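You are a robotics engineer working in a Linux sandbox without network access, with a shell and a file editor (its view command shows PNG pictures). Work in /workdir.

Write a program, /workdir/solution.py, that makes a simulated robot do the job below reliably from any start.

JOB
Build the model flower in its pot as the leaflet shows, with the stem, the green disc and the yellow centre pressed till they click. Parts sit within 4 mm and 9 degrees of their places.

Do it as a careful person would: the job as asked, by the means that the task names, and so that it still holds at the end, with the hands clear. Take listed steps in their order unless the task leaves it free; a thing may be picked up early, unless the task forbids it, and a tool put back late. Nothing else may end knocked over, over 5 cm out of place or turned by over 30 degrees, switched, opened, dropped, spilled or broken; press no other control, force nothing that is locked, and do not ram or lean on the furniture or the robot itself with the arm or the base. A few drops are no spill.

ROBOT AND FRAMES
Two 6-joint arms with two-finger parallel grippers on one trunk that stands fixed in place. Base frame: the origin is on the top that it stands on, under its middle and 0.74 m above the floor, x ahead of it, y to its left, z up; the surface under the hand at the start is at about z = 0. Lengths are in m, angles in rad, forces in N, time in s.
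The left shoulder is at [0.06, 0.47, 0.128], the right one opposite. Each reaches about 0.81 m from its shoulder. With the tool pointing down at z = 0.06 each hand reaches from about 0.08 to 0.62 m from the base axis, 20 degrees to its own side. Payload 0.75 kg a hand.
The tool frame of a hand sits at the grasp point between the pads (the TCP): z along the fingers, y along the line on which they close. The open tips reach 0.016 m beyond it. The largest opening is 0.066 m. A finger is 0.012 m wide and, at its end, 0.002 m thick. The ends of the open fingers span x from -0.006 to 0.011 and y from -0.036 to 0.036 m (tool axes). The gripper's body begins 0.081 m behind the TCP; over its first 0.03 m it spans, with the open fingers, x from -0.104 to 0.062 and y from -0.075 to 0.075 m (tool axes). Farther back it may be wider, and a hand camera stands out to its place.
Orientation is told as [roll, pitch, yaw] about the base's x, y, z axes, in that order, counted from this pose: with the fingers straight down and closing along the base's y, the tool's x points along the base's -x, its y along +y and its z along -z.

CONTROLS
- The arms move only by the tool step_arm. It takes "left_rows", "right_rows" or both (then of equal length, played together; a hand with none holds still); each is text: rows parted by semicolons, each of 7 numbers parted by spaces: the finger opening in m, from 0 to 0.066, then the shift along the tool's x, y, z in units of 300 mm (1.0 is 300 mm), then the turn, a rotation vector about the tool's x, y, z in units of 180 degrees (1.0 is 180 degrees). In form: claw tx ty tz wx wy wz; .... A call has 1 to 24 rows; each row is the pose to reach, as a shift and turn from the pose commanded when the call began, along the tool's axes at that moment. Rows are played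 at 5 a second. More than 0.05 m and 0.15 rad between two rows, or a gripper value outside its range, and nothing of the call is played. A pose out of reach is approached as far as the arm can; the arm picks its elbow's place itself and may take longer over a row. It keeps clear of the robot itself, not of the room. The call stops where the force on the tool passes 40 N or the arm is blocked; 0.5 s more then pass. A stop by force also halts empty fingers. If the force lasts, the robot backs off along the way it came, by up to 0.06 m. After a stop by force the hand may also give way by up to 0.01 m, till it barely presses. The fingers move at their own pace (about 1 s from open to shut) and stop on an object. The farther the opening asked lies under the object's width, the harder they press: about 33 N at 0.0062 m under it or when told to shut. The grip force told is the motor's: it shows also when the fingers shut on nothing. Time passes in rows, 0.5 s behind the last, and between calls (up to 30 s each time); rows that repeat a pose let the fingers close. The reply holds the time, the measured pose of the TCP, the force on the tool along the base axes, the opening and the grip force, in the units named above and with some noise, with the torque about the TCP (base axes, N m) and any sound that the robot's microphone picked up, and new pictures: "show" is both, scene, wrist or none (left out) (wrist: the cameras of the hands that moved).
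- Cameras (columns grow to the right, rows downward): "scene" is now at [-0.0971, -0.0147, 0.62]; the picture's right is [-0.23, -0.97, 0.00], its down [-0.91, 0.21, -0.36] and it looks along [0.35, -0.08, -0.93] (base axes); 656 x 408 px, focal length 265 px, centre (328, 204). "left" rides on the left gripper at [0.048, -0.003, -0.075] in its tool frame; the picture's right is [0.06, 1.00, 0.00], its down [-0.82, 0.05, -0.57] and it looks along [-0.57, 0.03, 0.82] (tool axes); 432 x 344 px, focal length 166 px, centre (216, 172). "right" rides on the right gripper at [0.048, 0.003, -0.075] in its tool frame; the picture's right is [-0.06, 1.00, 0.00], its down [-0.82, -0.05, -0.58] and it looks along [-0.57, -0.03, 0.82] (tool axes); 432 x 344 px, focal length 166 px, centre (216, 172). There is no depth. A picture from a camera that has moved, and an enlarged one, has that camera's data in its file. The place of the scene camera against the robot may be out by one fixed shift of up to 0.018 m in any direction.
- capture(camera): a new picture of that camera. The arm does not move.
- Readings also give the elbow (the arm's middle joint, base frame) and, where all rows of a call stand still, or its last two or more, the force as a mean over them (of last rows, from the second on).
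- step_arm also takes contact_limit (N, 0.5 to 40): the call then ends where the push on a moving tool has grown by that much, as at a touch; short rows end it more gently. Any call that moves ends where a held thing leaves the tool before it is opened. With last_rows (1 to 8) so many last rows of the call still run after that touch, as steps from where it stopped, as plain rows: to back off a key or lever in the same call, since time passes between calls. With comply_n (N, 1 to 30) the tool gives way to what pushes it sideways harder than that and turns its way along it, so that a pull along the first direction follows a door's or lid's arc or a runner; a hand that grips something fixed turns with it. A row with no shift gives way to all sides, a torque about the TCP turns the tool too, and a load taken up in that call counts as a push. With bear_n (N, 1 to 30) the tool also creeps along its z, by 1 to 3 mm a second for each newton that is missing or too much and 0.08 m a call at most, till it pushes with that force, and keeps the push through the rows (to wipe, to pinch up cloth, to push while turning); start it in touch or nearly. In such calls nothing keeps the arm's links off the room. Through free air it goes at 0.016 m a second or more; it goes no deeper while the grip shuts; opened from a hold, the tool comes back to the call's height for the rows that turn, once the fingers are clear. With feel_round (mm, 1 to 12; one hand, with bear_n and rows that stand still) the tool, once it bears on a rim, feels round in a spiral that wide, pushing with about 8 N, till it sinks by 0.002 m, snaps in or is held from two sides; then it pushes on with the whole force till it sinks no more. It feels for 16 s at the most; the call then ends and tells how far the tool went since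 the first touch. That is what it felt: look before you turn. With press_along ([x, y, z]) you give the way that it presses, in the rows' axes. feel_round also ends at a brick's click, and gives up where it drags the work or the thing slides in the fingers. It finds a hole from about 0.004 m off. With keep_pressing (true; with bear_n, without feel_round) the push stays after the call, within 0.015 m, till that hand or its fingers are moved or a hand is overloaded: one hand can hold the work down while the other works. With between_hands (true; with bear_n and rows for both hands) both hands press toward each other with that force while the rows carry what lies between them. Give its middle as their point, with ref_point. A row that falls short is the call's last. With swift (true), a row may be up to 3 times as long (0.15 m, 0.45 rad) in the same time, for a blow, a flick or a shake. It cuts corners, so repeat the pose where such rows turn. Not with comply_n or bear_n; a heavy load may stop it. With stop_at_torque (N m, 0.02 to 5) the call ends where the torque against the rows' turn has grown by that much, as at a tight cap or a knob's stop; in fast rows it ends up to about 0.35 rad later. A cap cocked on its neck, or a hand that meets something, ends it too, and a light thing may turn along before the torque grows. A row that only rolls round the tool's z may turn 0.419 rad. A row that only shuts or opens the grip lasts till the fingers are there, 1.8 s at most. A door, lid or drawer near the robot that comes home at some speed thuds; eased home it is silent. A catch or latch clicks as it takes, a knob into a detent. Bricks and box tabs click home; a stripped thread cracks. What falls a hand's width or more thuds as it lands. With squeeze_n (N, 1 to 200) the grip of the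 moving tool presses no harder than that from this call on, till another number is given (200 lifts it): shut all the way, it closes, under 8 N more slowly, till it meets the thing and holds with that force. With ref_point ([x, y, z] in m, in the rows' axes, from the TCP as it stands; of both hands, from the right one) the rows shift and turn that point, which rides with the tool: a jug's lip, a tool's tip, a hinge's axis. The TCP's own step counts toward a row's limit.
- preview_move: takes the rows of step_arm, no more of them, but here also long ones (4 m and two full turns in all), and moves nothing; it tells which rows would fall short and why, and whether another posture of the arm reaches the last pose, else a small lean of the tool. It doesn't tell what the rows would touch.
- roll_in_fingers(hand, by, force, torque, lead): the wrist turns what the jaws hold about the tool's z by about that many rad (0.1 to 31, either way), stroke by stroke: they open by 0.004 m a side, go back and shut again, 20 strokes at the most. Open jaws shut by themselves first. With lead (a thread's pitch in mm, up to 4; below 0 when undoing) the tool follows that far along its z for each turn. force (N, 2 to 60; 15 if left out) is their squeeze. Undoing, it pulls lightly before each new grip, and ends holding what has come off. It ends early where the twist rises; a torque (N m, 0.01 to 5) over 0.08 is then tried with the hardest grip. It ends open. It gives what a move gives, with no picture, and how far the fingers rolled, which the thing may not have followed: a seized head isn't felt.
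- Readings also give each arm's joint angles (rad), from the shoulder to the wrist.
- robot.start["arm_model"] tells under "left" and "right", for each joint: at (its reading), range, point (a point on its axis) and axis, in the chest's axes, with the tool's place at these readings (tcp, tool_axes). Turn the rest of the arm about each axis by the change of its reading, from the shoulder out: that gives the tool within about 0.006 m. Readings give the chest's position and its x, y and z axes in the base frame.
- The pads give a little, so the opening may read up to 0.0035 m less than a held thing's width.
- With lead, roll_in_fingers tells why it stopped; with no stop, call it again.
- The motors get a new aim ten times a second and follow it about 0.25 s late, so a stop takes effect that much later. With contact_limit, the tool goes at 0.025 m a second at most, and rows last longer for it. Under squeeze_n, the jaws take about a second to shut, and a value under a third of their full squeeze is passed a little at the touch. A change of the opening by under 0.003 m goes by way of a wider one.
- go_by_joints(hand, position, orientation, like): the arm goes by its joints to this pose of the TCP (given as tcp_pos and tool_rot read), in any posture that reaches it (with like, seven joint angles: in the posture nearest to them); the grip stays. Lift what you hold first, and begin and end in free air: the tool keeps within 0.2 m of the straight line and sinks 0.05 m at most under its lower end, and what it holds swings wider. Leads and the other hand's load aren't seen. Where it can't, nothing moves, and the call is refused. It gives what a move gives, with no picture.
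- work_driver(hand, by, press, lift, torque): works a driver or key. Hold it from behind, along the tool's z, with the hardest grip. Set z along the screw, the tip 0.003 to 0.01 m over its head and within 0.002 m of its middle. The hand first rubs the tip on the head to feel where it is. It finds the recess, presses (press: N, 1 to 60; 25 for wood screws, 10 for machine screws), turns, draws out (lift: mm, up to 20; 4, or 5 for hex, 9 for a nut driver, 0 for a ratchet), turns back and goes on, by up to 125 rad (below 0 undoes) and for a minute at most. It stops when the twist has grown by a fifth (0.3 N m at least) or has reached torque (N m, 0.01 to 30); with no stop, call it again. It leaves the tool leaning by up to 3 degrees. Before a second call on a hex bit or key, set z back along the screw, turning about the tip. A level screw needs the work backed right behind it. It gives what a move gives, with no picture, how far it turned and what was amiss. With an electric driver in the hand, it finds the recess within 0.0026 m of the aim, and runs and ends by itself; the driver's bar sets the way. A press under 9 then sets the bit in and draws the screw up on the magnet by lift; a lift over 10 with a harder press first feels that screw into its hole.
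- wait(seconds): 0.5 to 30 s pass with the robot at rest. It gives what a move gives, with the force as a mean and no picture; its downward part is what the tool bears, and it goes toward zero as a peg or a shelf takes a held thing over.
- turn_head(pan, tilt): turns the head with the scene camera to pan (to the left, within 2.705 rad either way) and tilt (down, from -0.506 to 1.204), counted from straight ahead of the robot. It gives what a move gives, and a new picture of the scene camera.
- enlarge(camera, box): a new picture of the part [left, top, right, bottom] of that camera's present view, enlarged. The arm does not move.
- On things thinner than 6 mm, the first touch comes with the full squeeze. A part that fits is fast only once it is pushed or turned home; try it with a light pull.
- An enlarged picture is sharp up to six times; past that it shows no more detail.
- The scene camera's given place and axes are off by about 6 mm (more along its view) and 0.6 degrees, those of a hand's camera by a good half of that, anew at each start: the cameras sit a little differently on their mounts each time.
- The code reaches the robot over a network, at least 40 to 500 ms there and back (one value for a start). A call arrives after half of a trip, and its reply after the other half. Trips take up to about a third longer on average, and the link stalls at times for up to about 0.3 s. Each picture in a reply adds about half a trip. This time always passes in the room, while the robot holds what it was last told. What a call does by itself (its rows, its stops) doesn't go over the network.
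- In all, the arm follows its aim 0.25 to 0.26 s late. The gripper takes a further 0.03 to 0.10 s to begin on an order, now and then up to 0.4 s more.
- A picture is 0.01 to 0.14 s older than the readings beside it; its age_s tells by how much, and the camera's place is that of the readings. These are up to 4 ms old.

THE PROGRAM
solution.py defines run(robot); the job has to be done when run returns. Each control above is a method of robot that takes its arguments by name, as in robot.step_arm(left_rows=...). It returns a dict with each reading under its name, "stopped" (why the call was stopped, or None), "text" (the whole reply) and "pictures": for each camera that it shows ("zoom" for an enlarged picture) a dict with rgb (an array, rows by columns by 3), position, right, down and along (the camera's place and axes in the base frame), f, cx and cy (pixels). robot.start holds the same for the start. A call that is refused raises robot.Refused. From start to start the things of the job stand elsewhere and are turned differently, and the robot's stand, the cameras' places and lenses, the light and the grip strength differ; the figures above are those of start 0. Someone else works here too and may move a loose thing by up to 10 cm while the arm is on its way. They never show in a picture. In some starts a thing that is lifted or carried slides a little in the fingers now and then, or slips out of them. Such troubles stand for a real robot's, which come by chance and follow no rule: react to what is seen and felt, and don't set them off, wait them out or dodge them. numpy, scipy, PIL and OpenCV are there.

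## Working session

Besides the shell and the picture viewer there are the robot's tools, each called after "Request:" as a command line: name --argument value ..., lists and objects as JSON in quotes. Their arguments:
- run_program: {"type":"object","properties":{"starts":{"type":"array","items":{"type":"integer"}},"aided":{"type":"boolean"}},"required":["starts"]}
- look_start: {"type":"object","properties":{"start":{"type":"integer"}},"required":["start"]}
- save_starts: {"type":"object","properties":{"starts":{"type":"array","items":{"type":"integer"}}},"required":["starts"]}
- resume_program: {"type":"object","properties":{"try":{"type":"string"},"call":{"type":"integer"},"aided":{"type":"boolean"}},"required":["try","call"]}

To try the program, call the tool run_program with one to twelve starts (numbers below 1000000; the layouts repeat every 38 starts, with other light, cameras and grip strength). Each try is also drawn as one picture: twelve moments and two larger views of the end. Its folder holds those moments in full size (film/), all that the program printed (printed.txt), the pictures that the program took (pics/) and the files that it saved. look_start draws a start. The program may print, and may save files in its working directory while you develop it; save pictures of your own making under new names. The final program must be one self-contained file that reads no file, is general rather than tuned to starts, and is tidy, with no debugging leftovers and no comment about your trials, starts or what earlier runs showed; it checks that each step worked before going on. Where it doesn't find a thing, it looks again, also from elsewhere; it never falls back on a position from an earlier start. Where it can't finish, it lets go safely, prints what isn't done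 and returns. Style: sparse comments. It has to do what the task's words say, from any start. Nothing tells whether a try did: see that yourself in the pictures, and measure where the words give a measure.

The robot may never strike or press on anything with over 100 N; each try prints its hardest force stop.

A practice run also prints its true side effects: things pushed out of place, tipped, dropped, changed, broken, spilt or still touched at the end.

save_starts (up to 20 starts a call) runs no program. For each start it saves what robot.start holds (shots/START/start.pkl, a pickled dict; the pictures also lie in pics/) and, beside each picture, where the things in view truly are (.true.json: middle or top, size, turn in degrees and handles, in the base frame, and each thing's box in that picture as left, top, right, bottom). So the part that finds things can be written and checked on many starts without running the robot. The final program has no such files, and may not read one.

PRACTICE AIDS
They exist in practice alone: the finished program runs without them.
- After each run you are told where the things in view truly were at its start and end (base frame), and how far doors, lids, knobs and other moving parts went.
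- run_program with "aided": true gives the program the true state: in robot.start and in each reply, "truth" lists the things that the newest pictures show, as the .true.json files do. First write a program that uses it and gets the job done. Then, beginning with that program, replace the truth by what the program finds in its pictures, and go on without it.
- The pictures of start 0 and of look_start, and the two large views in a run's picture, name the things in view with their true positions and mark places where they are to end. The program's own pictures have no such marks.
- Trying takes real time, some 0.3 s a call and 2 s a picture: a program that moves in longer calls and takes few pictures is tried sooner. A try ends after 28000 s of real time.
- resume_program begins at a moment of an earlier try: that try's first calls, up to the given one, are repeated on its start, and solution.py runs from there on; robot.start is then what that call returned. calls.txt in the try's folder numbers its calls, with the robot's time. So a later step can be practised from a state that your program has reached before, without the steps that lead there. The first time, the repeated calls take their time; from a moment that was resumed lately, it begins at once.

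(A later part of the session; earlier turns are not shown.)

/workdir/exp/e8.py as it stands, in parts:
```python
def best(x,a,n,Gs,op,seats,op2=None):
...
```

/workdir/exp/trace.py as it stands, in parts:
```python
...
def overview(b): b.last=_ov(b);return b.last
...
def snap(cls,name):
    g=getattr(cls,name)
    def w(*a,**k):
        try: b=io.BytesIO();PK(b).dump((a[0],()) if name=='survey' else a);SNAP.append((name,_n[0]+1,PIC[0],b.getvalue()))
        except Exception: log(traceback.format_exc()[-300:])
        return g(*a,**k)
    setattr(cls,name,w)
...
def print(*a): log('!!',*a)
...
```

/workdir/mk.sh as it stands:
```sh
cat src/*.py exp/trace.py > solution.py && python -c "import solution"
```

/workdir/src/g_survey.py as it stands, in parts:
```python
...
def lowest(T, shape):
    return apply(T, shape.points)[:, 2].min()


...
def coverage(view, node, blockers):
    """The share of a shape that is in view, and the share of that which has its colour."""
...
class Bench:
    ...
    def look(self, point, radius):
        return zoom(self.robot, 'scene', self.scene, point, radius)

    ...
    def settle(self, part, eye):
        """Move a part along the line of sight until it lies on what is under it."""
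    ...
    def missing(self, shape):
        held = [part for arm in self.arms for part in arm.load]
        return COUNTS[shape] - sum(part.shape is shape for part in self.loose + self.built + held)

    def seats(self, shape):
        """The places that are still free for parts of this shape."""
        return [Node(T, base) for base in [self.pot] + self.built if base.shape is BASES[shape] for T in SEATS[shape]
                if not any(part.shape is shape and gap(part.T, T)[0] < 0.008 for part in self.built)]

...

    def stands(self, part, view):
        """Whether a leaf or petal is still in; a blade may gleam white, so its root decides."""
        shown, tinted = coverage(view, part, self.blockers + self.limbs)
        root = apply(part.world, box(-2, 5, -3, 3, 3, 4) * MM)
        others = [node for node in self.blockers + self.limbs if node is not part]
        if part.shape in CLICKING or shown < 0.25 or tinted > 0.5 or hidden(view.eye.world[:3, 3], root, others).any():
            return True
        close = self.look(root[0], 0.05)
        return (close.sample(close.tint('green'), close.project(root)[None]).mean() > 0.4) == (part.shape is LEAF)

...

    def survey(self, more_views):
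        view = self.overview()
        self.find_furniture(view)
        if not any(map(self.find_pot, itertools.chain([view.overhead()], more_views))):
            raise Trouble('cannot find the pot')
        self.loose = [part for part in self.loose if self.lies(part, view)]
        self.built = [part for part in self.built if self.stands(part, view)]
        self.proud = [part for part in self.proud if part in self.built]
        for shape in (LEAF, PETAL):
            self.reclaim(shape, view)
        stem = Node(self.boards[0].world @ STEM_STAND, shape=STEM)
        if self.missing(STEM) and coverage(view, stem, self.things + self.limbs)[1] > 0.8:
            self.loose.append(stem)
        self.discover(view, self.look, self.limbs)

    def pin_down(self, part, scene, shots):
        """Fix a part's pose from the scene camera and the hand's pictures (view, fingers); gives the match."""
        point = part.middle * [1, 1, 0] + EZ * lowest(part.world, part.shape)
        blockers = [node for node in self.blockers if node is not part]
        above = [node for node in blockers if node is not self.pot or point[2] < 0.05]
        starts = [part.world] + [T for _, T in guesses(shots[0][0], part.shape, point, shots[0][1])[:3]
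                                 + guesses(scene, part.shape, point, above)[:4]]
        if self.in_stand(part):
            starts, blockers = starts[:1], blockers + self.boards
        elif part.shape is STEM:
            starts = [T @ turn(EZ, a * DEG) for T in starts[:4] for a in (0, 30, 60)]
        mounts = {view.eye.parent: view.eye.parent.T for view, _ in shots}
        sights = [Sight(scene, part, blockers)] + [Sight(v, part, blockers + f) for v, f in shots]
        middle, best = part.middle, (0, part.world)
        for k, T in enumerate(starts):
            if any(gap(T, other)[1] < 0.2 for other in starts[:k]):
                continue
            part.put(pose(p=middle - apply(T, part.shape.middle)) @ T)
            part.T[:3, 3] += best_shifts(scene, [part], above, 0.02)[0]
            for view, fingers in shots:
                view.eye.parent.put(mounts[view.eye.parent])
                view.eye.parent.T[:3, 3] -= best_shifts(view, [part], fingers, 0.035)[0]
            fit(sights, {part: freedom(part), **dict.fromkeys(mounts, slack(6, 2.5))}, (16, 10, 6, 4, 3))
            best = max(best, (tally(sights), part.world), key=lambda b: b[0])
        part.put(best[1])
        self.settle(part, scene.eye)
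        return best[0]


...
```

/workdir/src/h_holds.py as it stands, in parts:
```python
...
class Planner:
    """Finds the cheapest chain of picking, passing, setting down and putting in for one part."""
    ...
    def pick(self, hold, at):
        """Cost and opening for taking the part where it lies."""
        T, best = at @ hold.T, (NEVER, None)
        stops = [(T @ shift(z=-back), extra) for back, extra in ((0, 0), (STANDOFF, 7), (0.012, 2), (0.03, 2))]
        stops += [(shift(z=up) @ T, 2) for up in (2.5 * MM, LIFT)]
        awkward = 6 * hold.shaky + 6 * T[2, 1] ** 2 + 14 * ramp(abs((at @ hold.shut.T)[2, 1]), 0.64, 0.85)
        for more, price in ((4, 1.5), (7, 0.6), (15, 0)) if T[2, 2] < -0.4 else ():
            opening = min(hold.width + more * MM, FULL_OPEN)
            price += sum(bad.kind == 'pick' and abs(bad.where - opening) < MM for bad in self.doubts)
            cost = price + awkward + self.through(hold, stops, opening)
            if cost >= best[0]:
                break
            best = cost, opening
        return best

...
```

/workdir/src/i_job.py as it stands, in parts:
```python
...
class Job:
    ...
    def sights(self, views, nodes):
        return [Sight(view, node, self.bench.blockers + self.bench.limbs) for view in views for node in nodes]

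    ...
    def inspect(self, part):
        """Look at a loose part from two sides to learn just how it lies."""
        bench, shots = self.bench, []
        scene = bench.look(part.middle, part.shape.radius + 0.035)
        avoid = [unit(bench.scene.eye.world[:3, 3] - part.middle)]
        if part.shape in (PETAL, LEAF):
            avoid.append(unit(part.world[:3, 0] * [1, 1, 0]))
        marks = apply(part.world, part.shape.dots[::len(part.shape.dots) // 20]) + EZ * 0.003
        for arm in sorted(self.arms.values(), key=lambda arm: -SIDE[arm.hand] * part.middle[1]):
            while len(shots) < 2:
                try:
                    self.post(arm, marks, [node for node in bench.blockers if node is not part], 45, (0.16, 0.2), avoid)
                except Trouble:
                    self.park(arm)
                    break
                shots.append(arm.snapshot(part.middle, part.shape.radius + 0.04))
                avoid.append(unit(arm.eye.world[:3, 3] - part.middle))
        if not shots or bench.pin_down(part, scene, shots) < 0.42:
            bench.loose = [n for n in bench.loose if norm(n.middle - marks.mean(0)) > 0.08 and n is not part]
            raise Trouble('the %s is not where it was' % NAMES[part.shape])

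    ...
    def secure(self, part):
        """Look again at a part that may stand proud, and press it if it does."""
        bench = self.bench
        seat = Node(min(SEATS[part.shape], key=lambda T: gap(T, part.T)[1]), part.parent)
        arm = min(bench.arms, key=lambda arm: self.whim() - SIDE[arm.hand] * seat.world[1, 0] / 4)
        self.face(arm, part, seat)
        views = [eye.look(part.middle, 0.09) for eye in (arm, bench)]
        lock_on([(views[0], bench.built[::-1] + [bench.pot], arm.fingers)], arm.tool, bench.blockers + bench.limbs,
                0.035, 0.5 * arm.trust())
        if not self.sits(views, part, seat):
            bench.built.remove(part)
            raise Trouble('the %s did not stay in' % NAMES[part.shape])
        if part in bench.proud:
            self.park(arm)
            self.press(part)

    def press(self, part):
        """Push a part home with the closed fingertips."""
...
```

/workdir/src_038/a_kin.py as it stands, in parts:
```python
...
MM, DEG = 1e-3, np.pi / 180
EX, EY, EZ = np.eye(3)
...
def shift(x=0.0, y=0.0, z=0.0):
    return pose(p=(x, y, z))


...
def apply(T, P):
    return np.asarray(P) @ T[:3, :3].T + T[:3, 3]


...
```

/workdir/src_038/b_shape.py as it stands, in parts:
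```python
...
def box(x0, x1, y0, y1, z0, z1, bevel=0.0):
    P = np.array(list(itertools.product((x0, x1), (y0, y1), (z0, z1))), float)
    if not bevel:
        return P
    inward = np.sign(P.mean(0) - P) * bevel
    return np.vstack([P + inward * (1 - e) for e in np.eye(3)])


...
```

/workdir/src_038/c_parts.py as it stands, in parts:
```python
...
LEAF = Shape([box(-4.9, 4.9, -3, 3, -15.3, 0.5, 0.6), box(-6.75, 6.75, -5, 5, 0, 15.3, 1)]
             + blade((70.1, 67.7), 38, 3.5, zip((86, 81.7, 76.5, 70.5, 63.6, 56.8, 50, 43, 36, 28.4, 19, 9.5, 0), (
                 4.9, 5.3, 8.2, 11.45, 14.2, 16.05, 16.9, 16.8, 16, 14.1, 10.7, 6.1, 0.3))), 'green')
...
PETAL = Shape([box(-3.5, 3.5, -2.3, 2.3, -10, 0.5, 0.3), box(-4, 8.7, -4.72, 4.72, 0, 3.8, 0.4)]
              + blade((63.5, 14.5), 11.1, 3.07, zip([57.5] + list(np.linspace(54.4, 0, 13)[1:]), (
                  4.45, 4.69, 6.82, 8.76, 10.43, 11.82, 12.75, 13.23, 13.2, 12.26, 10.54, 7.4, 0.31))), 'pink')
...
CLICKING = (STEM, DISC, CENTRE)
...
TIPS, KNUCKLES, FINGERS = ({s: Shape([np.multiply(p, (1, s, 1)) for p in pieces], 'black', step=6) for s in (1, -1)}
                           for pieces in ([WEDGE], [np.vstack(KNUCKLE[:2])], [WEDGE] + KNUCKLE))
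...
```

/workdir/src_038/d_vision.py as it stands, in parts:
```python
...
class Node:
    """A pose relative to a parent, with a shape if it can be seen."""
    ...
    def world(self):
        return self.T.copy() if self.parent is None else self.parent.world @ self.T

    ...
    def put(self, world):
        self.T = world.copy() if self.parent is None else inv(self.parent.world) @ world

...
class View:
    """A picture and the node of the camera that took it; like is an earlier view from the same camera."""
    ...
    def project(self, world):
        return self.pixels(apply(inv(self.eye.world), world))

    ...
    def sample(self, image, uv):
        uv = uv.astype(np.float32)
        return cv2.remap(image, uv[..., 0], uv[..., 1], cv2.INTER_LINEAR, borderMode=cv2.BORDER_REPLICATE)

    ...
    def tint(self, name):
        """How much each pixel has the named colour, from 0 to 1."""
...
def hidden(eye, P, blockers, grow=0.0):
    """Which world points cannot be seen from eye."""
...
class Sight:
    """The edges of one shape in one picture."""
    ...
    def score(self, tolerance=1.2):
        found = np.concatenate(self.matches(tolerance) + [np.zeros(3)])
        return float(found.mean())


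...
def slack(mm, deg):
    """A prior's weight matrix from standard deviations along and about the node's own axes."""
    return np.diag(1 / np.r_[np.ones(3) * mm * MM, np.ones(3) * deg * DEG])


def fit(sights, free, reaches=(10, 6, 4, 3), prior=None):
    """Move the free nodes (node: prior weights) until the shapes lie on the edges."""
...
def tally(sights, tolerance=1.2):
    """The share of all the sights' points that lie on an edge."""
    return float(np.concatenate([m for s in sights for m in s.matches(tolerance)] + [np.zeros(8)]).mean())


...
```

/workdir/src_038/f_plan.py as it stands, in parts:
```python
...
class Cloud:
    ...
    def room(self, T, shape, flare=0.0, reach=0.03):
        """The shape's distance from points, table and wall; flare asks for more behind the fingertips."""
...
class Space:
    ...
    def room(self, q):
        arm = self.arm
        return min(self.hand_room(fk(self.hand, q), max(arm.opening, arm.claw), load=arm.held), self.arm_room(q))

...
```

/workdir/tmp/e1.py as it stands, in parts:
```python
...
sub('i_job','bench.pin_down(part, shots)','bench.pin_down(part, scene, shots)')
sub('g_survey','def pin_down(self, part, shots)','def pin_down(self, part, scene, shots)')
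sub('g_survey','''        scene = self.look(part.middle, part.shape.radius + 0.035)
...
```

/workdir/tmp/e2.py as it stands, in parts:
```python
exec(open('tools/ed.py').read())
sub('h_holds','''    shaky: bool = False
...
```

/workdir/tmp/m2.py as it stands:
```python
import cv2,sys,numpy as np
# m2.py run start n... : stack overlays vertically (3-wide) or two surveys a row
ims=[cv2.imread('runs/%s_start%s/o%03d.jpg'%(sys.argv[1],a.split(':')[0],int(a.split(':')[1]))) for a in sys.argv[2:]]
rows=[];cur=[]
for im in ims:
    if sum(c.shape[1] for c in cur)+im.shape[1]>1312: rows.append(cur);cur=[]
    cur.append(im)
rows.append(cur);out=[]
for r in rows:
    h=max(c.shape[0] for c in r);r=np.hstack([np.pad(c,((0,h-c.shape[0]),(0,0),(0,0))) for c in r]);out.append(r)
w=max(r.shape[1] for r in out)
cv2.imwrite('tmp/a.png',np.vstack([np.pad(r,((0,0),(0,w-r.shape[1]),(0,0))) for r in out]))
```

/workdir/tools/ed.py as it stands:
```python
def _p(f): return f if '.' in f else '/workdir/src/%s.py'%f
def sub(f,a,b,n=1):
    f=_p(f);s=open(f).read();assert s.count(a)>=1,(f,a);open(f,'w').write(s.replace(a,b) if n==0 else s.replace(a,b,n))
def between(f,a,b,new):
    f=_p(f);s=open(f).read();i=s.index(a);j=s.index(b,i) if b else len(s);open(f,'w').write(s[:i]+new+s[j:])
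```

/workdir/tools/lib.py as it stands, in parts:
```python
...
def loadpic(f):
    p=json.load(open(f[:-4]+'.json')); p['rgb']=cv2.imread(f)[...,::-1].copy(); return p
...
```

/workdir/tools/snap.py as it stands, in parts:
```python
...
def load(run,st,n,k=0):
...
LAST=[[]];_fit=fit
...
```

View /workdir/tmp/a.png

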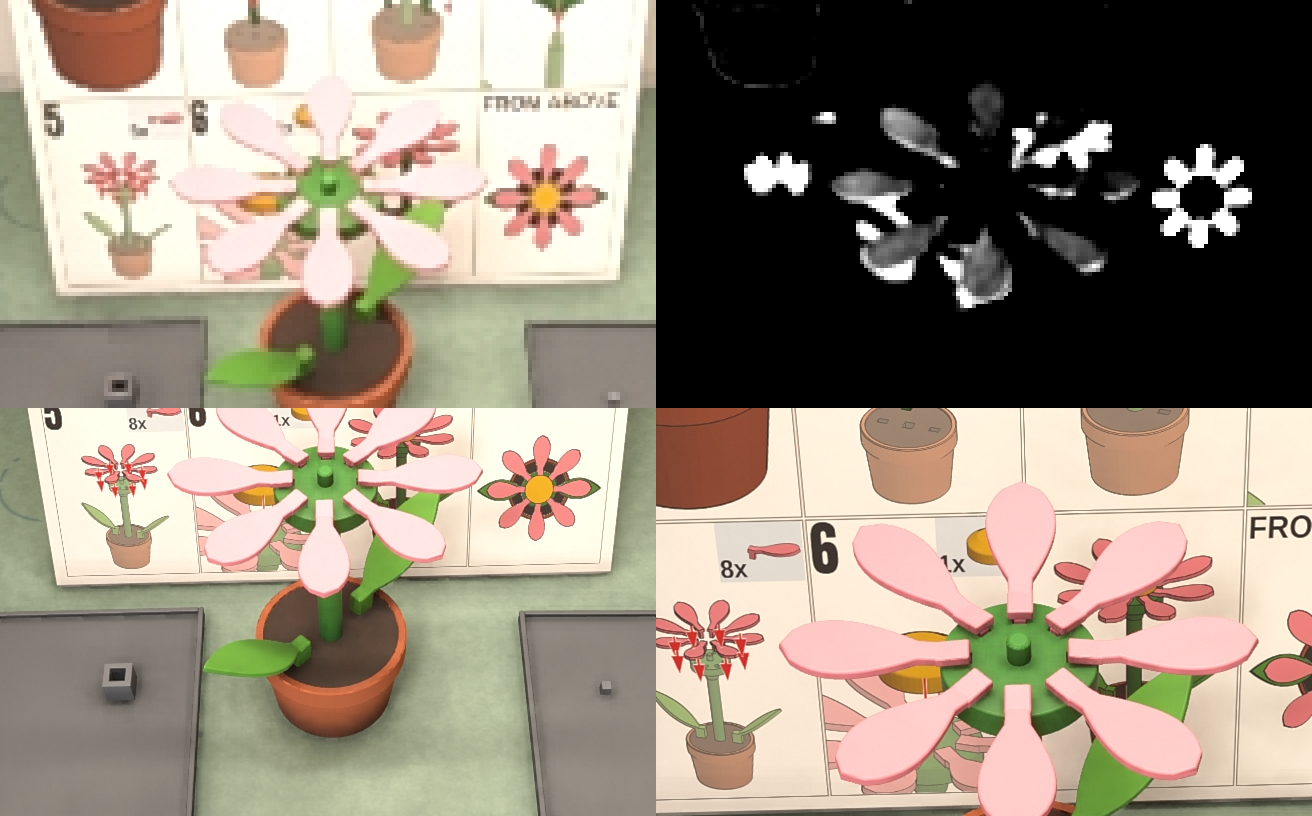

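```bash
cd /workdir; cat > tmp/e3.py <<'E'
exec(open('tools/ed.py').read())
between('g_survey','    def stands(self','    def survey(self','''    def rooted(self, part):
        """Whether a leaf's or petal's root is in its seat, as far as that shows."""
        root = apply(part.world, box(-2, 5, -3, 3, 3, 4) * MM)
        if hidden(self.scene.eye.world[:3, 3], root, [n for n in self.blockers + self.limbs if n is not part]).any():
            return True
        close = self.look(root[0], 0.05)
        return (close.sample(close.tint('green'), close.project(root)[None]).mean() > 0.4) == (part.shape is LEAF)

    def stands(self, part, view):
        """Whether a built part is still in; a blade may gleam white, so its root decides."""
        shown, tinted = coverage(view, part, self.blockers + self.limbs)
        return part.shape in CLICKING or shown < 0.25 or tinted > 0.5 or self.rooted(part)

    def reclaim(self, shape):
        """Take back parts that were given up for lost but stand in a seat."""
        for part in [Node(seat.T, seat.parent, shape) for seat in self.seats(shape)]:
            if self.missing(shape) > 0 and self.rooted(part):
                sight = Sight(self.look(part.middle, 0.05), part, self.blockers + self.limbs)
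                fit([sight], {part: slack(1, 4)})
                shown, tinted = coverage(sight.view, part, self.blockers + self.limbs)
                if shown > 0.4 and tinted > 0.6 and sight.score() > 0.55:
                    self.built.append(part)
                    self.proud.append(part)

''')
sub('g_survey','self.reclaim(shape, view)','self.reclaim(shape)')
sub('i_job','''            self.press(part)
''','''            self.press(part)
            part.T[:3, 3] = seat.T[:3, 3] + EZ * MM
''')
E
python3 tmp/e3.py; sed -n 135,389p src/d_vision.py; python3 tools/lg.py 039 3015 90 300 | cut -c1-300;  python3 tools/lg.py 039 2032 230 420 | cut -c1-300; python3 tools/lg.py 039 3017 0 120 | cut -c1-400
```

```text
            self.maps[size] = ramp((grey + 2) / (around + 2), 0.84, 0.6).astype(np.float32)
        return self.maps[size]

    def hulls(self, node):
        T = self.seen(node)
        for piece in node.shape.pieces:
            P = apply(T, piece)
            if P[:, 2].max() > 0.01:
                uv = np.clip(self.pixels(P), -2e4, 2e4)
                order = cv2.convexHull(uv.astype(np.float32), returnPoints=False)[:, 0]
                yield piece[order], uv[order]

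    def facing(self, node, loops):
        T = self.seen(node)
        eye = inv(T)[:3, 3]
        return [(h, np.clip(self.pixels(apply(T, h)), -2e4, 2e4)) for h in loops
                if unit(np.cross(h[1] - h[0], h[2] - h[1])) @ unit(eye - h[0]) > 0.2]

    def paint(self, loops):
        image = np.zeros((self.h, self.w), np.uint8)
        for _, uv in loops:
            cv2.fillConvexPoly(image, np.round(uv * 16).astype(np.int32), 1, cv2.LINE_8, 4)
        return image

    def mask(self, nodes):
        return self.paint(hull for node in nodes for hull in self.hulls(node))

    def coloured(self, nodes):
        return self.mask(nodes) * (1 - self.paint(b for node in nodes for b in self.facing(node, node.shape.bare)))

    def holes(self, nodes):
        return self.paint(hole for node in nodes for hole in self.facing(node, node.shape.holes))


TINTS = {
    'pink': lambda r, b, v: ramp(r + b, 0.11 - 0.07 * ramp(v, 190, 250), 0.24 - 0.14 * ramp(v, 190, 250))
    * ramp(b + 0.27 * r, -0.11, -0.04) * ramp(v, 25, 45),
    'green': lambda r, b, v: ramp(-r - b, 0.42 - 0.12 * ramp(v, 220, 255), 0.66 - 0.2 * ramp(v, 220, 255))
    * ramp(-r, 0.02, 0.1),
    'yellow': lambda r, b, v: ramp(-b - 1.4 * r, 0.2, 0.42) * ramp(r, -0.08, -0.02) * ramp(-b, 0.33, 0.5),
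    'clay': lambda r, b, v: ramp(r - b, 0.6 - 0.33 * ramp(v, 200, 248), 0.8 - 0.4 * ramp(v, 200, 248))
    * ramp(-b - 0.3 * r, 0, 0.08) * ramp(-b - 1.4 * r, 0.2, 0.05),
    'grey': lambda r, b, v: ramp(np.abs(r + b), 0.16, 0.08) * ramp(np.abs(r - b - 0.12), 0.4, 0.3),
    'paper': lambda r, b, v: ramp(np.abs(r + b), 0.16, 0.08) * ramp(v, 135, 170),
    'white': lambda r, b, v: ramp(np.minimum(r + b, b), -0.11, -0.05) * ramp(v, 238, 250),
    'black': lambda r, b, v: ramp(v, 120, 80) * ramp(np.abs(r + b), 0.25, 0.15),
}


def hidden(eye, P, blockers, grow=0.0):
    """Which world points cannot be seen from eye."""
    out = np.zeros(len(P), bool)
    length = np.linalg.norm(P - eye, axis=1)
    ray = (P - eye) / length[:, None]
    for node in blockers:
        T = node.world
        to = apply(T, node.shape.middle) - eye
        along = np.clip(ray @ to, 0, length)
        near = ~out & (np.linalg.norm(to - ray * along[:, None], axis=1) < node.shape.radius + grow)
        if near.any():
            out[near] = node.shape.hides(apply(inv(T), eye), apply(inv(T), P[near]), grow)
    return out


# ---------------------------------------------------------------- fitting shapes to pictures

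def along_loops(loops, spacing):
    """Evenly spread points on closed outlines, with outward normals in the picture."""
    A = np.vstack([P for P, _ in loops])
    B = np.vstack([np.roll(P, -1, 0) for P, _ in loops])
    d = np.vstack([(np.roll(uv, -1, 0) - uv) * np.sign(cv2.contourArea(uv.astype(np.float32), True))
                   for _, uv in loops])
    length = np.minimum(np.linalg.norm(d, axis=1), 900)
    ends = np.cumsum(length)
    s = np.arange(spacing / 2, ends[-1], spacing)
    i = np.searchsorted(ends, s)
    return B[i] + (A[i] - B[i]) * ((ends[i] - s) / length[i])[:, None], unit(d[i, ::-1] * [1, -1])


def trace(view, tint, uv, normal, reach):
    """Offset along each normal to where the tint ends, and how clear that edge is."""
    side = 3 if reach < 12 else 5
    steps = np.arange(-reach - side, reach + side) + 0.5
    across = uv[:, None] + normal[:, None] * steps[:, None]
    total = np.cumsum(np.pad(view.sample(tint, across), ((0, 0), (1, 0))), 1)
    within = (total[:, side:-side] - total[:, :-2 * side]) / side
    drop = within - (total[:, 2 * side:] - total[:, side:-side]) / side
    if reach < 7:
        rgb = np.log(view.sample(view.rgb, across) + 20)
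        contrast = np.linalg.norm(rgb[:, 1:-4] + rgb[:, 2:-3] - rgb[:, 3:-2] - rgb[:, 4:-1], axis=2)
        drop += (0.15 + 0.3 * within) * contrast / (contrast + 0.25)
    offsets = np.arange(-reach, reach + 1)
    best = np.argmax(drop * (1 - 0.35 * np.abs(offsets) / reach), 1)
    clear, offset = drop[np.arange(len(uv)), best], offsets[best].astype(float)
    if reach < 12:
        for half in (2.5, 2.0):
            fine = np.linspace(-half, half, 9)
            rgb = view.sample(view.rgb, uv[:, None] + normal[:, None] * (offset[:, None] + fine)[..., None])
            change = rgb[:, -1] - rgb[:, 0]
            slope = np.maximum(np.einsum('nkc,nc->nk', np.diff(rgb, axis=1), change), 0) ** 2 + 1e-6
            offset += slope @ (fine[1:] + fine[:-1]) / 2 / slope.sum(1)
    return offset, ramp(clear, 0.15, 0.5)


class Sight:
    """The edges of one shape in one picture."""

    def __init__(self, view, node, blockers=(), grow=0.6 * MM):
        self.view, self.node, self.grow = view, node, grow
        self.blockers = [b for b in blockers if b is not node and b is not view.eye.parent]
        self.sets = []

    def outlines(self, spacing):
        view, shape, T = self.view, self.node.shape, self.view.seen(self.node)
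        hulls = list(view.hulls(self.node))
        if not hulls:
            return
        P, normal = along_loops(hulls, spacing)
        uv = view.pixels(apply(T, P))
        keep = view.inside(uv, 4) & (apply(T, P)[:, 2] > 0.035)
        out = np.round(uv[keep] + 1.8 * normal[keep]).astype(int)
        keep[keep] = view.mask([self.node])[out[:, 1], out[:, 0]] == 0
        yield P[keep], normal[keep], view.tint(shape.tint)
        holes = view.facing(self.node, shape.holes)
        if holes:
            P, normal = along_loops(holes, spacing * 0.6)
            keep = view.inside(view.pixels(apply(T, P)), 4) & ~shape.hides(inv(T)[:3, 3], P, -0.1 * MM, 1)
            corners = np.vstack([h for h, _ in holes if len(h) == 4] + [np.ones(3)])
            keep &= np.linalg.norm(P[:, None] - corners, axis=2).min(1) > 0.8 * MM
            yield P[keep], normal[keep], view.hollows(15 * MM * view.scale(self.node))

    def measure(self, reach):
        view, self.sets = self.view, []
        for P, normal, tint in self.outlines(3.5 if reach < 8 else 6):
            keep = ~hidden(view.eye.world[:3, 3], apply(self.node.world, P), self.blockers, self.grow)
            if keep.sum() > 2:
                P, normal = P[keep], normal[keep]
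                uv = view.pixels(apply(view.seen(self.node), P))
                offset, clear = trace(view, tint, uv, normal, reach)
                self.sets.append((P, normal, uv + normal * offset[:, None], clear))

    def errors(self):
        T = self.view.seen(self.node)
        return [((self.view.pixels(apply(T, P)) - edge) * normal).sum(1) for P, normal, edge, _ in self.sets]

    def matches(self, tolerance=1.2):
        """For the silhouette and the holes: how well each point lies on an edge."""
        return [(s[3] > 0.3) / (1 + (e / tolerance) ** 4) for s, e in zip(self.sets, self.errors())]

    def score(self, tolerance=1.2):
        found = np.concatenate(self.matches(tolerance) + [np.zeros(3)])
        return float(found.mean())


def step_of(T0, T):
    D = inv(T0) @ T
    return np.r_[D[:3, 3], rotvec(D)]


def slack(mm, deg):
    """A prior's weight matrix from standard deviations along and about the node's own axes."""
    return np.diag(1 / np.r_[np.ones(3) * mm * MM, np.ones(3) * deg * DEG])


def fit(sights, free, reaches=(10, 6, 4, 3), prior=None):
    """Move the free nodes (node: prior weights) until the shapes lie on the edges."""
    nodes = list(free)
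    prior = {node: (prior or {}).get(node, node.T).copy() for node in nodes}
    size = 6 * len(nodes)
    for reach in reaches:
        for sight in sights:
            sight.measure(reach)
        for soft in (0.6 * reach, 0.35 * reach, 0.22 * reach):
            H, g = np.zeros((size, size)), np.zeros(size)
            for k, node in enumerate(nodes):
                part, W = slice(6 * k, 6 * k + 6), free[node].T @ free[node]
                H[part, part] += W
                g[part] += W @ step_of(prior[node], node.T)
            for sight in sights:
                C = sight.view.eye.world
                for (P, normal, _, clear), error in zip(sight.sets, sight.errors()):
                    X = apply(sight.node.world, P)
                    c = apply(inv(C), X)
                    pull = np.c_[normal, -(normal * c[:, :2]).sum(1) / c[:, 2]] * sight.view.f / c[:, 2:]
                    pull = pull @ C[:3, :3].T
                    J = np.zeros((len(P), size))
                    for k, node in enumerate(nodes):
                        sign = sight.node.follows(node) - sight.view.eye.follows(node)
                        if sign:
                            N = node.world
                            J[:, 6 * k:6 * k + 3] = sign * pull @ N[:3, :3]
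                            J[:, 6 * k + 3:6 * k + 6] = sign * np.cross(X - N[:3, 3], pull) @ N[:3, :3]
                    w = clear / (1 + (error / soft) ** 2) ** 2 / (0.3 * reach) ** 2
                    # All edges of a set may be off by one common fraction of a pixel.
                    common, total = w @ J, w.sum() + 1 / 0.3 ** 2
                    H += (J.T * w) @ J - np.outer(common, common) / total
                    g += (J.T * w) @ error - common * (w @ error) / total
            for node, d in zip(nodes, -np.linalg.solve(H, g).reshape(-1, 6)):
                d = d / max(1, norm(d[3:]) / 0.25)
                node.T = node.T @ pose(rot(d[3:]), d[:3])


def best_shifts(view, nodes, blockers, reach, count=2):
    """Sideways shifts in the world, up to reach, that lay the nodes on their colours."""
    k = 2
    scale = view.scale(nodes[0])
    pad = int(min(reach * scale, 200) / k) + 1

    def small(image):
        return cv2.resize(image.astype(np.float32), (view.w // k, view.h // k), interpolation=cv2.INTER_AREA)

    def agreement(image, mask):
        mask = small(mask)
        stamp = mask - 0.8 * cv2.GaussianBlur(mask, (0, 0), 5)
        image = np.pad((small(image) - 0.3) * known, pad)
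        return cv2.matchTemplate(image, cv2.GaussianBlur(stamp, (0, 0), 1.5), cv2.TM_CCORR)

    known = 1 - small(view.mask(blockers))
    total = agreement(view.hollows(15 * MM * scale), view.holes(nodes))
    for tint in {node.shape.tint for node in nodes}:
        total += agreement(view.tint(tint), view.coloured([node for node in nodes if node.shape.tint == tint]))
    v, u = np.mgrid[-pad:pad + 1, -pad:pad + 1]
    total -= (0.15 * np.abs(total).max() + 1e-3) * (u ** 2 + v ** 2) / pad ** 2
    peaks = np.flatnonzero(total == cv2.dilate(total, np.ones((9, 9), np.uint8)))
    return [view.eye.world[:3, :2] @ [u.flat[i], v.flat[i]] * k / scale
            for i in peaks[np.argsort(-total.flat[peaks])[:count]]]


def tally(sights, tolerance=1.2):
    """The share of all the sights' points that lie on an edge."""
    return float(np.concatenate([m for s in sights for m in s.matches(tolerance)] + [np.zeros(8)]).mean())


def edge_count(sights):
    return sum(len(edges[0]) for sight in sights for edges in sight.sets)


def lock_on(targets, mover, blockers, reach, weights):
    """Move what carries the nodes or the camera until each target (view, nodes, what is in front) matches."""
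    groups = [[Sight(view, node, blockers) for node in nodes] for view, nodes, _ in targets]
    shifts = [[d if nodes[0].follows(mover) else -d for d in best_shifts(view, nodes, front, reach)]
              for view, nodes, front in targets]
    sideways = [view.eye.world[:3, :2] @ view.eye.world[:3, :2].T for view, _, _ in targets]
    tries = [np.linalg.solve(sideways[i] + sideways[j] + 0.05 * np.eye(3), shifts[i][0] + shifts[j][0])
             for i, j in itertools.combinations(range(len(targets)), 2)]
    start, best = mover.world, (-1, None)
    for d in tries + [found[0] for found in shifts] + [np.zeros(3)] + [d for found in shifts for d in found[1:]]:
        mover.put(pose(p=d) @ start)
        fit(sum(groups, []), {mover: weights}, (14, 8, 5, 3))
        counts = np.array([1 + edge_count(group) for group in groups])
        match = np.average([tally(group) for group in groups], weights=counts / (counts + 40))
        best = max(best, (match - 0.05 * (gap(start, mover.world)[0] / reach) ** 2, mover.world), key=lambda b: b[0])
        if best[0] > 0.72:
            break
    mover.put(best[1])

97 #12 b1 l12 pot(293,58;12) pin#13 leaf(477,300,14;19,44,151).91 <pick l:b34:-8+ ins l:b34:-8+> aim#16(0.5,-2.0,-7.4).91 g48.7 !! the left hand cannot get at the leaf. 
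136 #17 b1 l12 pot(293,58;12) pin#18 leaf(481,297,14;19,44,151).90 <pick l:b34:-8+ ins l:b34:-8+> aim#21(0.4,-1.9,-7.3).92 g48.8 !! the left hand cannot get at the leaf. 
175 #22 b1 l12 pot(293,58;12) pin#23 leaf(295,-322,14;2,50,-0).88 <pick r:r10:-45+ rest l:b34:7- ins l:b34:7-> aim#26(0.2,0.6,-0.2).80 g10.4 <rest l:b34:7- ins l:b34:7-> 
219 #29 b1 l12 pot(293,58;12) pin#30 leaf(37,-224,16;2,51,48).84 <pick l:b34:-8- ins l:b34:-8-> aim#34(0.9,0.5,0.3).87 g32.6 <ins l:b34:-8-> w#36(1.4,-0.8,38.9)? w#37(-0.7,-0.3,17.2)? pe5(0.5,0.9,8.9) w#38(-0.2,0.7,9.3)? pe2(2.2,0.5,-0.9) w#39(-0.1,0.4,0.9)? sits#40(0.7,1.0,0.5;0,4,0)T 
296 #41 b2 l11 pot(292,58;12)

242 #31 b2 l11 pot(356,-84;60) pin#32 leaf(330,20,13;1,49,165).77 <pick r:b34:-8+ ins r:b34:-8+> aim#35(-0.3,-1.8,-5.8).84 g48.8 !! the right hand cannot get at the leaf. 
291 #36 b2 l11 pot(356,-84;60) pin#37 leaf(330,20,13;0,49,165).78 <pick r:b34:-8+ ins r:b34:-8+> aim#41(-0.4,-0.7,-0.4).81 g32.8 <ins r:b34:-7+> w#43(5.3,-0.8,31.8) w#44(0.6,-0.4,18.2) pe5(0.9,-0.6,13.6) w#45(-0.3,-0.7,14.5) pe5(0.1,0.6,9.1) w#46(-9.2,0.4,16.0) pe5(0.7,0.3,11.1) w#47(-6.2,0.1,15.3) 
403 #52 b3 l10 pot(357,-84;60) pin#53 disc(208,-457,29;0,-0,-119).43 <pick r:peg/9:10- ins r:peg/9:10-> aim#54(-0.6,20.3,-56.1).10 g23.8 !! the disc is not where it was.

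18 #1 b0 l13 pot(297,-75;176) pin#2 stem(389,115,23;0,0,-91).94 <pick l:middle/16:45- ins l:middle/16:45-> aim#6(-0.2,0.1,-0.6).95 g14.2 <ins l:middle/16:45-> w#8(1.6,0.1,37.6) w#9(-0.5,-0.7,17.5) pe5(-0.7,-0.1,6.4) w#11(-0.4,-0.6,6.2)? w#12(-0.4,-0.6,6.2)? !! cannot see the stem over its place. 
86 #13 b0 l12 pot(297,-75;176) <ins l:middle/16:44-> w#15(0.1,-3.4,37.5) w#16(-0.5,-0.3,14.3) pe5(-0.5,0.3,4.7) w#17(0.1,0,4.5) heard: snap pe9(0,0.7,-2.5)
```

```bash
cd /workdir; python3 tools/lg.py 039 3015 296 480 | cut -c1-300; rm -f tmp/a.png; python3 tmp/m2.py 039 3015:18 3015:19 3015:20 3015:21 3017:12 2032:53
```

```text
296 #41 b2 l11 pot(292,58;12) pin#42 leaf(485,294,14;19,44,150).91 <pick l:b34:-8- ins l:b34:-8-> aim#45(0.6,1.4,-6.3).89 g48.7 !! the left hand cannot get at the leaf. 
328 #46 b2 l11 pot(292,58;12) pin#47 leaf(487,292,14;19,44,150).90 <pick l:b34:-8+ ins l:b34:-8+> aim#51(0.4,-2.0,-3.9).90 g32.5 load#52(0,-1,-4;-2,0,-0).89 <ins l:b34:-8+> w#53(-1.2,-2.2,38.7)? w#54(-0.4,0.7,19.5)? pe5(0.3,-0.6,9.9) w#55(0.1,-0.8,9.9)? pe2(2.1,-0.2,-0.9) w#56(-0.7,-1.0,0.4)? sits#5
406 #58 b3 l10 pot(292,58;13) pin#59 disc(402,-155,35;0,0,2).98 <pick r:peg/9:40+ ins r:peg/9:40+> aim#64(1.2,-0.4,-0.9).91 g7.5 #66 socket 0.94 <ins r:peg/9:39-> w#67(-3.7,6.2,35.3) w#68(0,0.6,13.4) pe5(0.2,1.1,2.8) w#69(0.5,0.7,2.5) heard: snap pe9(-0.5,-1.2,-0.3)
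```

View /workdir/tmp/a.png

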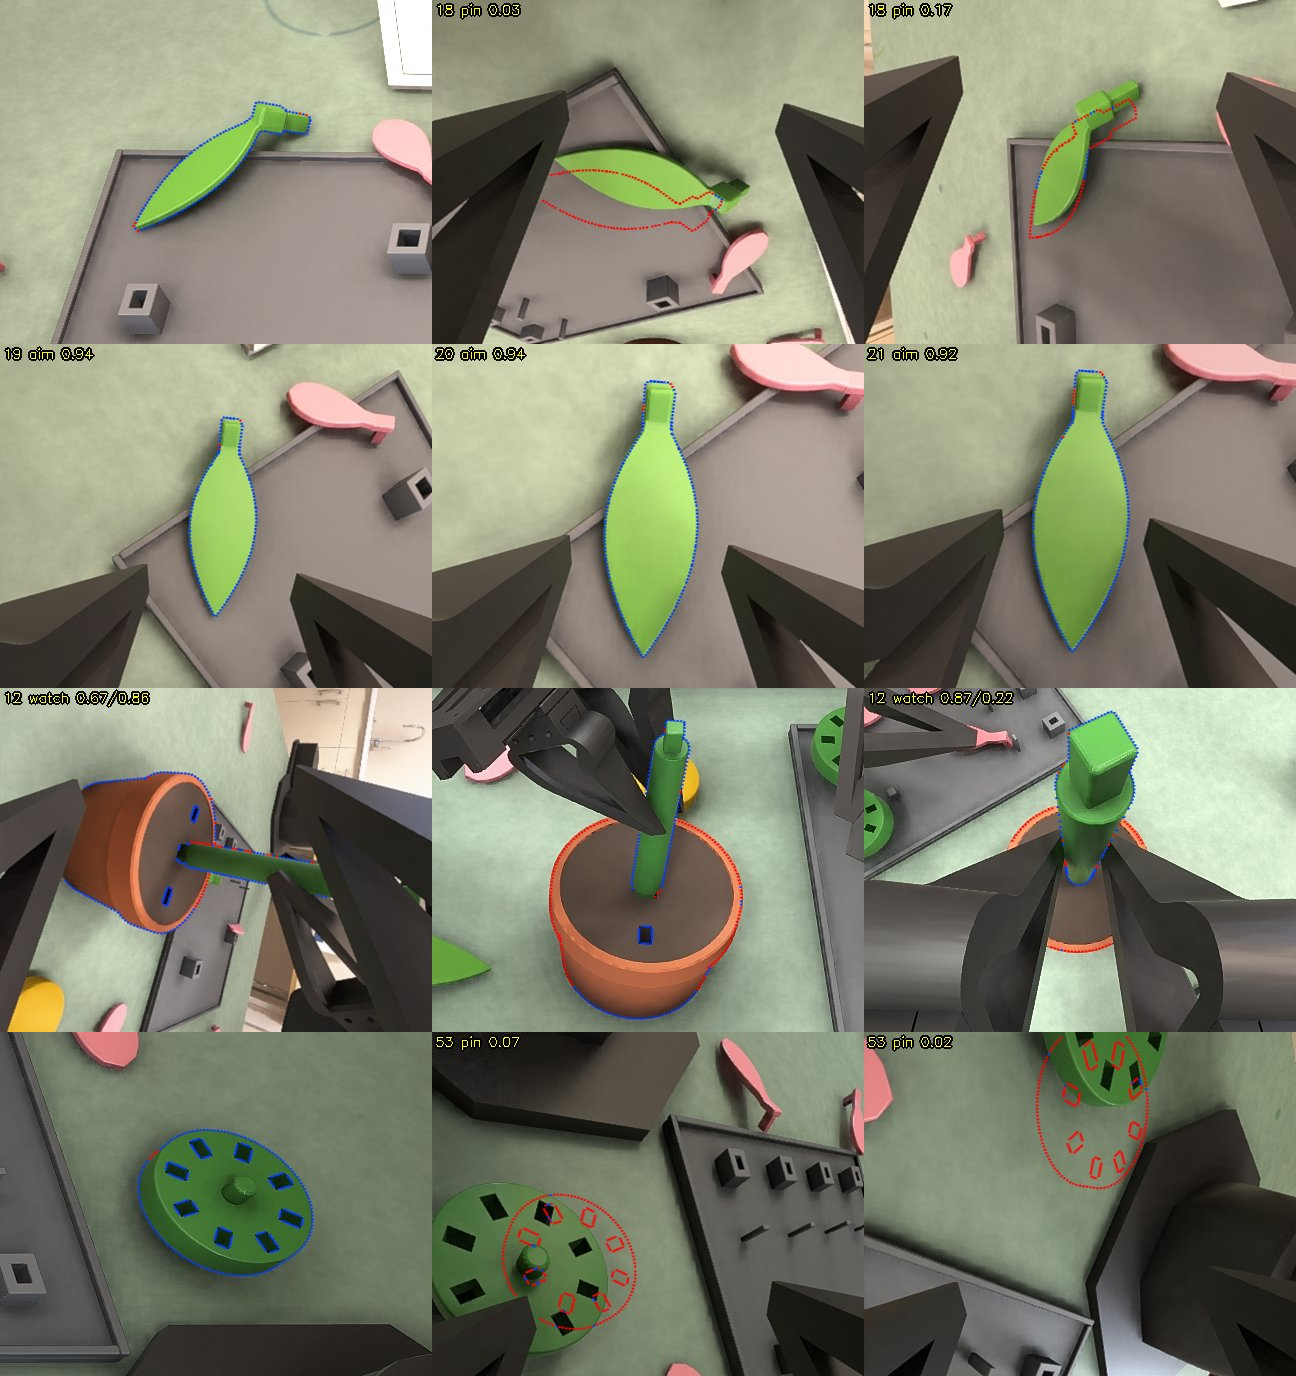

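```bash
cd /workdir; cat > tmp/u1.py <<'E'
exec(open('/workdir/tools/snap.py').read())
for st,n in ((3015,14),(3015,19),(3015,43),(3015,48),(2032,33),(2032,38)):
    name,a=load('039',st,n);j,arm,part=a[:3]
    b=j.bench
    h=j.step.hold
    P=Planner(b,part,{},[],j.rng);T=part.world@h.T;C=P.spaces[h.hand].with_base
    print(st,n,[(more,[round(float(C.room(T@shift(y=s*(h.width+more*MM)/2),FINGERS[s],.03))*1e3,1) for s in (1,-1)],[round(float(lowest(T@shift(y=s*(h.width+more*MM)/2),FINGERS[s]))*1e3,1) for s in (1,-1)]) for more in (4,15)],P.pick(h,part.world))
E
python3 tmp/u1.py; cat src/b_shape.py
```

```text
3015 14 [(4, [8.5, 2.1], [16.7, 7.6]), (15, [9.2, 0.9], [17.9, 6.3])] (np.float64(2.1978389362657387), 0.048799999999999996)
3015 19 [(4, [7.8, 2.4], [16.5, 7.5]), (15, [9.4, 0.9], [17.8, 6.3])] (np.float64(2.034765900863198), 0.048799999999999996)
3015 43 [(4, [2.4, 7.5], [7.4, 16.4]), (15, [1.0, 8.7], [6.2, 17.7])] (np.float64(2.3188608159972928), 0.048799999999999996)
3015 48 [(4, [8.5, 2.5], [16.6, 7.6]), (15, [8.9, 0.9], [17.9, 6.4])] (np.float64(2.296495337046597), 0.040799999999999996)
2032 33 [(4, [8.7, 5.2], [8.7, 8.4]), (15, [8.7, 2.7], [8.7, 8.4])] (np.float64(0.5990638379832846), 0.048799999999999996)
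2032 38 [(4, [7.7, 4.6], [7.7, 7.5]), (15, [7.7, 2.1], [7.7, 7.5])] (np.float64(1.1353997690149855), 0.048799999999999996)


# ---------------------------------------------------------------- shapes

class Shape:
    """A union of convex pieces, with its colour, its holes and the faces that lack the colour."""

    def __init__(self, pieces, tint=None, holes=(), step=4, bare=()):
        self.pieces = [np.asarray(p, float) * MM for p in pieces]
        self.holes = [np.asarray(h, float) * MM for h in holes]
        self.bare = [np.asarray(b, float) * MM for b in bare]
        self.tint, self.step = tint, step * MM
        self.points = np.vstack(self.pieces)
        self.low, self.high = self.points.min(0), self.points.max(0)
        self.middle = (self.low + self.high) / 2
        self.radius = np.linalg.norm(self.points - self.middle, axis=1).max()
        planes = [np.unique(ConvexHull(p).equations.round(6), axis=0) for p in self.pieces]
        self.planes = np.vstack(planes).astype(np.float32)
        self.starts = np.cumsum([0] + [len(p) for p in planes[:-1]])

    def distance(self, P):
        """Lower bound of each point's distance; negative inside."""
        d = self.planes[:, :3] @ P.T.astype(np.float32) + self.planes[:, 3:]
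        return np.min([part.max(0) for part in np.split(d, self.starts[1:])], axis=0)

    def hides(self, eye, P, grow=0.0, first=0):
        """Which of the points P lie behind the shape, seen from eye."""
        slope = self.planes[:, :3] @ (P - eye).T
        slope[np.abs(slope) < 1e-12] = 1e-12
        t = (grow - self.planes[:, :3] @ eye - self.planes[:, 3])[:, None] / slope
        enter = np.maximum.reduceat(np.where(slope < 0, t, 0), self.starts)
        leave = np.minimum.reduceat(np.where(slope > 0, t, 1), self.starts)
        return (enter < np.minimum(leave, 1))[first:].any(0)

    def dots(self):
        """Points spread over the surface."""
        found, step = [], self.step
        for piece in self.pieces:
            for tri in piece[ConvexHull(piece).simplices]:
                n = int(2 * np.linalg.norm(tri - np.roll(tri, 1, 0), axis=1).max() / step) + 1
                i, j = np.triu_indices(n + 1)
                found.append(np.c_[i, j - i, n - j] / n @ tri)
        P = np.vstack([self.points] + found)
        P = P[self.distance(P) > -0.2 * MM]
        P = P[np.unique(np.round(P / step), axis=0, return_index=True)[1]]
        corners = np.unique(np.round(self.points / step * 3), axis=0, return_index=True)[1]
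        return np.unique(np.vstack([P, self.points[corners]]), axis=0)


def box(x0, x1, y0, y1, z0, z1, bevel=0.0):
    P = np.array(list(itertools.product((x0, x1), (y0, y1), (z0, z1))), float)
    if not bevel:
        return P
    inward = np.sign(P.mean(0) - P) * bevel
    return np.vstack([P + inward * (1 - e) for e in np.eye(3)])


def ring(r, z, n=48):
    a = np.arange(n) * 2 * np.pi / n
    return np.c_[r * np.cos(a), r * np.sin(a), np.full(n, z)]


def lathe(*profile, n=48):
    return np.vstack([ring(r, z, n) for r, z in profile])


def slot(x, length, width, z, angle=0.0):
    a, b = length / 2, width / 2
    return apply(turn(EZ, angle), [(x + a, b, z), (x - a, b, z), (x - a, -b, z), (x + a, -b, z)])


def blade(tip, slope, thick, stations):
    """A flat blade; stations are (distance from the tip, half width)."""
    c, s = np.cos(slope * DEG), np.sin(slope * DEG)
    cuts = [[(tip[0] - d * c + t * s, side * w, tip[1] - d * s - t * c) for side in (-1, 1) for t in (0, thick)]
            for d, w in stations]
    return [a + b for a, b in zip(cuts, cuts[1:])]
```

```bash
cd /workdir; cat > tmp/e4.py <<'E'
exec(open('tools/ed.py').read())
sub('h_holds',"price += sum(bad.kind","price += 1.5 * sum(bad.kind")
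sub('g_survey',"middle, best = part.middle, (0, part.world)","middle, best = part.middle, (0, 0, part.world)")
sub('g_survey',"""(tally(sights), part.world), key=lambda b: b[0])
        part.put(best[1])
        self.settle(part, scene.eye)
        return best[0]""","""(tally(sights), tally(sights[1:]), part.world), key=lambda b: b[0])
        part.put(best[2])
        self.settle(part, scene.eye)
        return best[1]""")
sub('g_survey','''"""Fix a part's pose from the scene camera and the hand's pictures (view, fingers); gives the match."""''',
'''"""Fix a part's pose from the scene view and the hand's later ones (view, fingers); gives how those match."""''')
sub('i_job',"shots) < 0.42","shots) < 0.36")
E
python3 tmp/e4.py; awk 'length>120' src/*.py; cat > tmp/u6.py <<'E'
exec(open('/workdir/tools/snap.py').read())
name,a=load('039',3011,173);b=a[0]
view=b.overview();r=b.robot
close=View(loadpic(r.F[r.i+3]),b.scene.eye,b.scene)
b.look=lambda p,rad: close
keep=list(b.built)
for k in range(4,12):
    b.built=[p for i,p in enumerate(keep) if i!=k];b.proud=[]
    b.reclaim(PETAL);s=LAST[0][0];print(k,len(b.built),round(s.score(),2),np.round(coverage(close,s.node,b.blockers),2))
E
python3 tmp/u6.py; cat runs/03[789]*/log.txt | grep " pin " | awk '{print $NF}' | sort -n | head -20 | tr '\n' ' '
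```

```text
4 12 0.91 [0.79 0.98]
5 12 0.79 [0.78 0.97]
6 12 0.9 [0.78 0.9 ]
7 12 0.69 [0.78 0.97]
8 12 0.85 [0.8  0.97]
9 12 0.9 [0.78 0.95]
10 12 0.88 [0.78 0.97]
11 12 0.89 [0.7  0.97]
0.00 0.00 0.14 0.18 0.19 0.43 0.66 0.68 0.70 0.71 0.72 0.72 0.75 0.76 0.77 0.78 0.78 0.78 0.78 0.78 
```

```bash
cd /workdir; sh mk.sh; python3 -c "import solution"; cp -r src src_040
```

```text
(no output)
```

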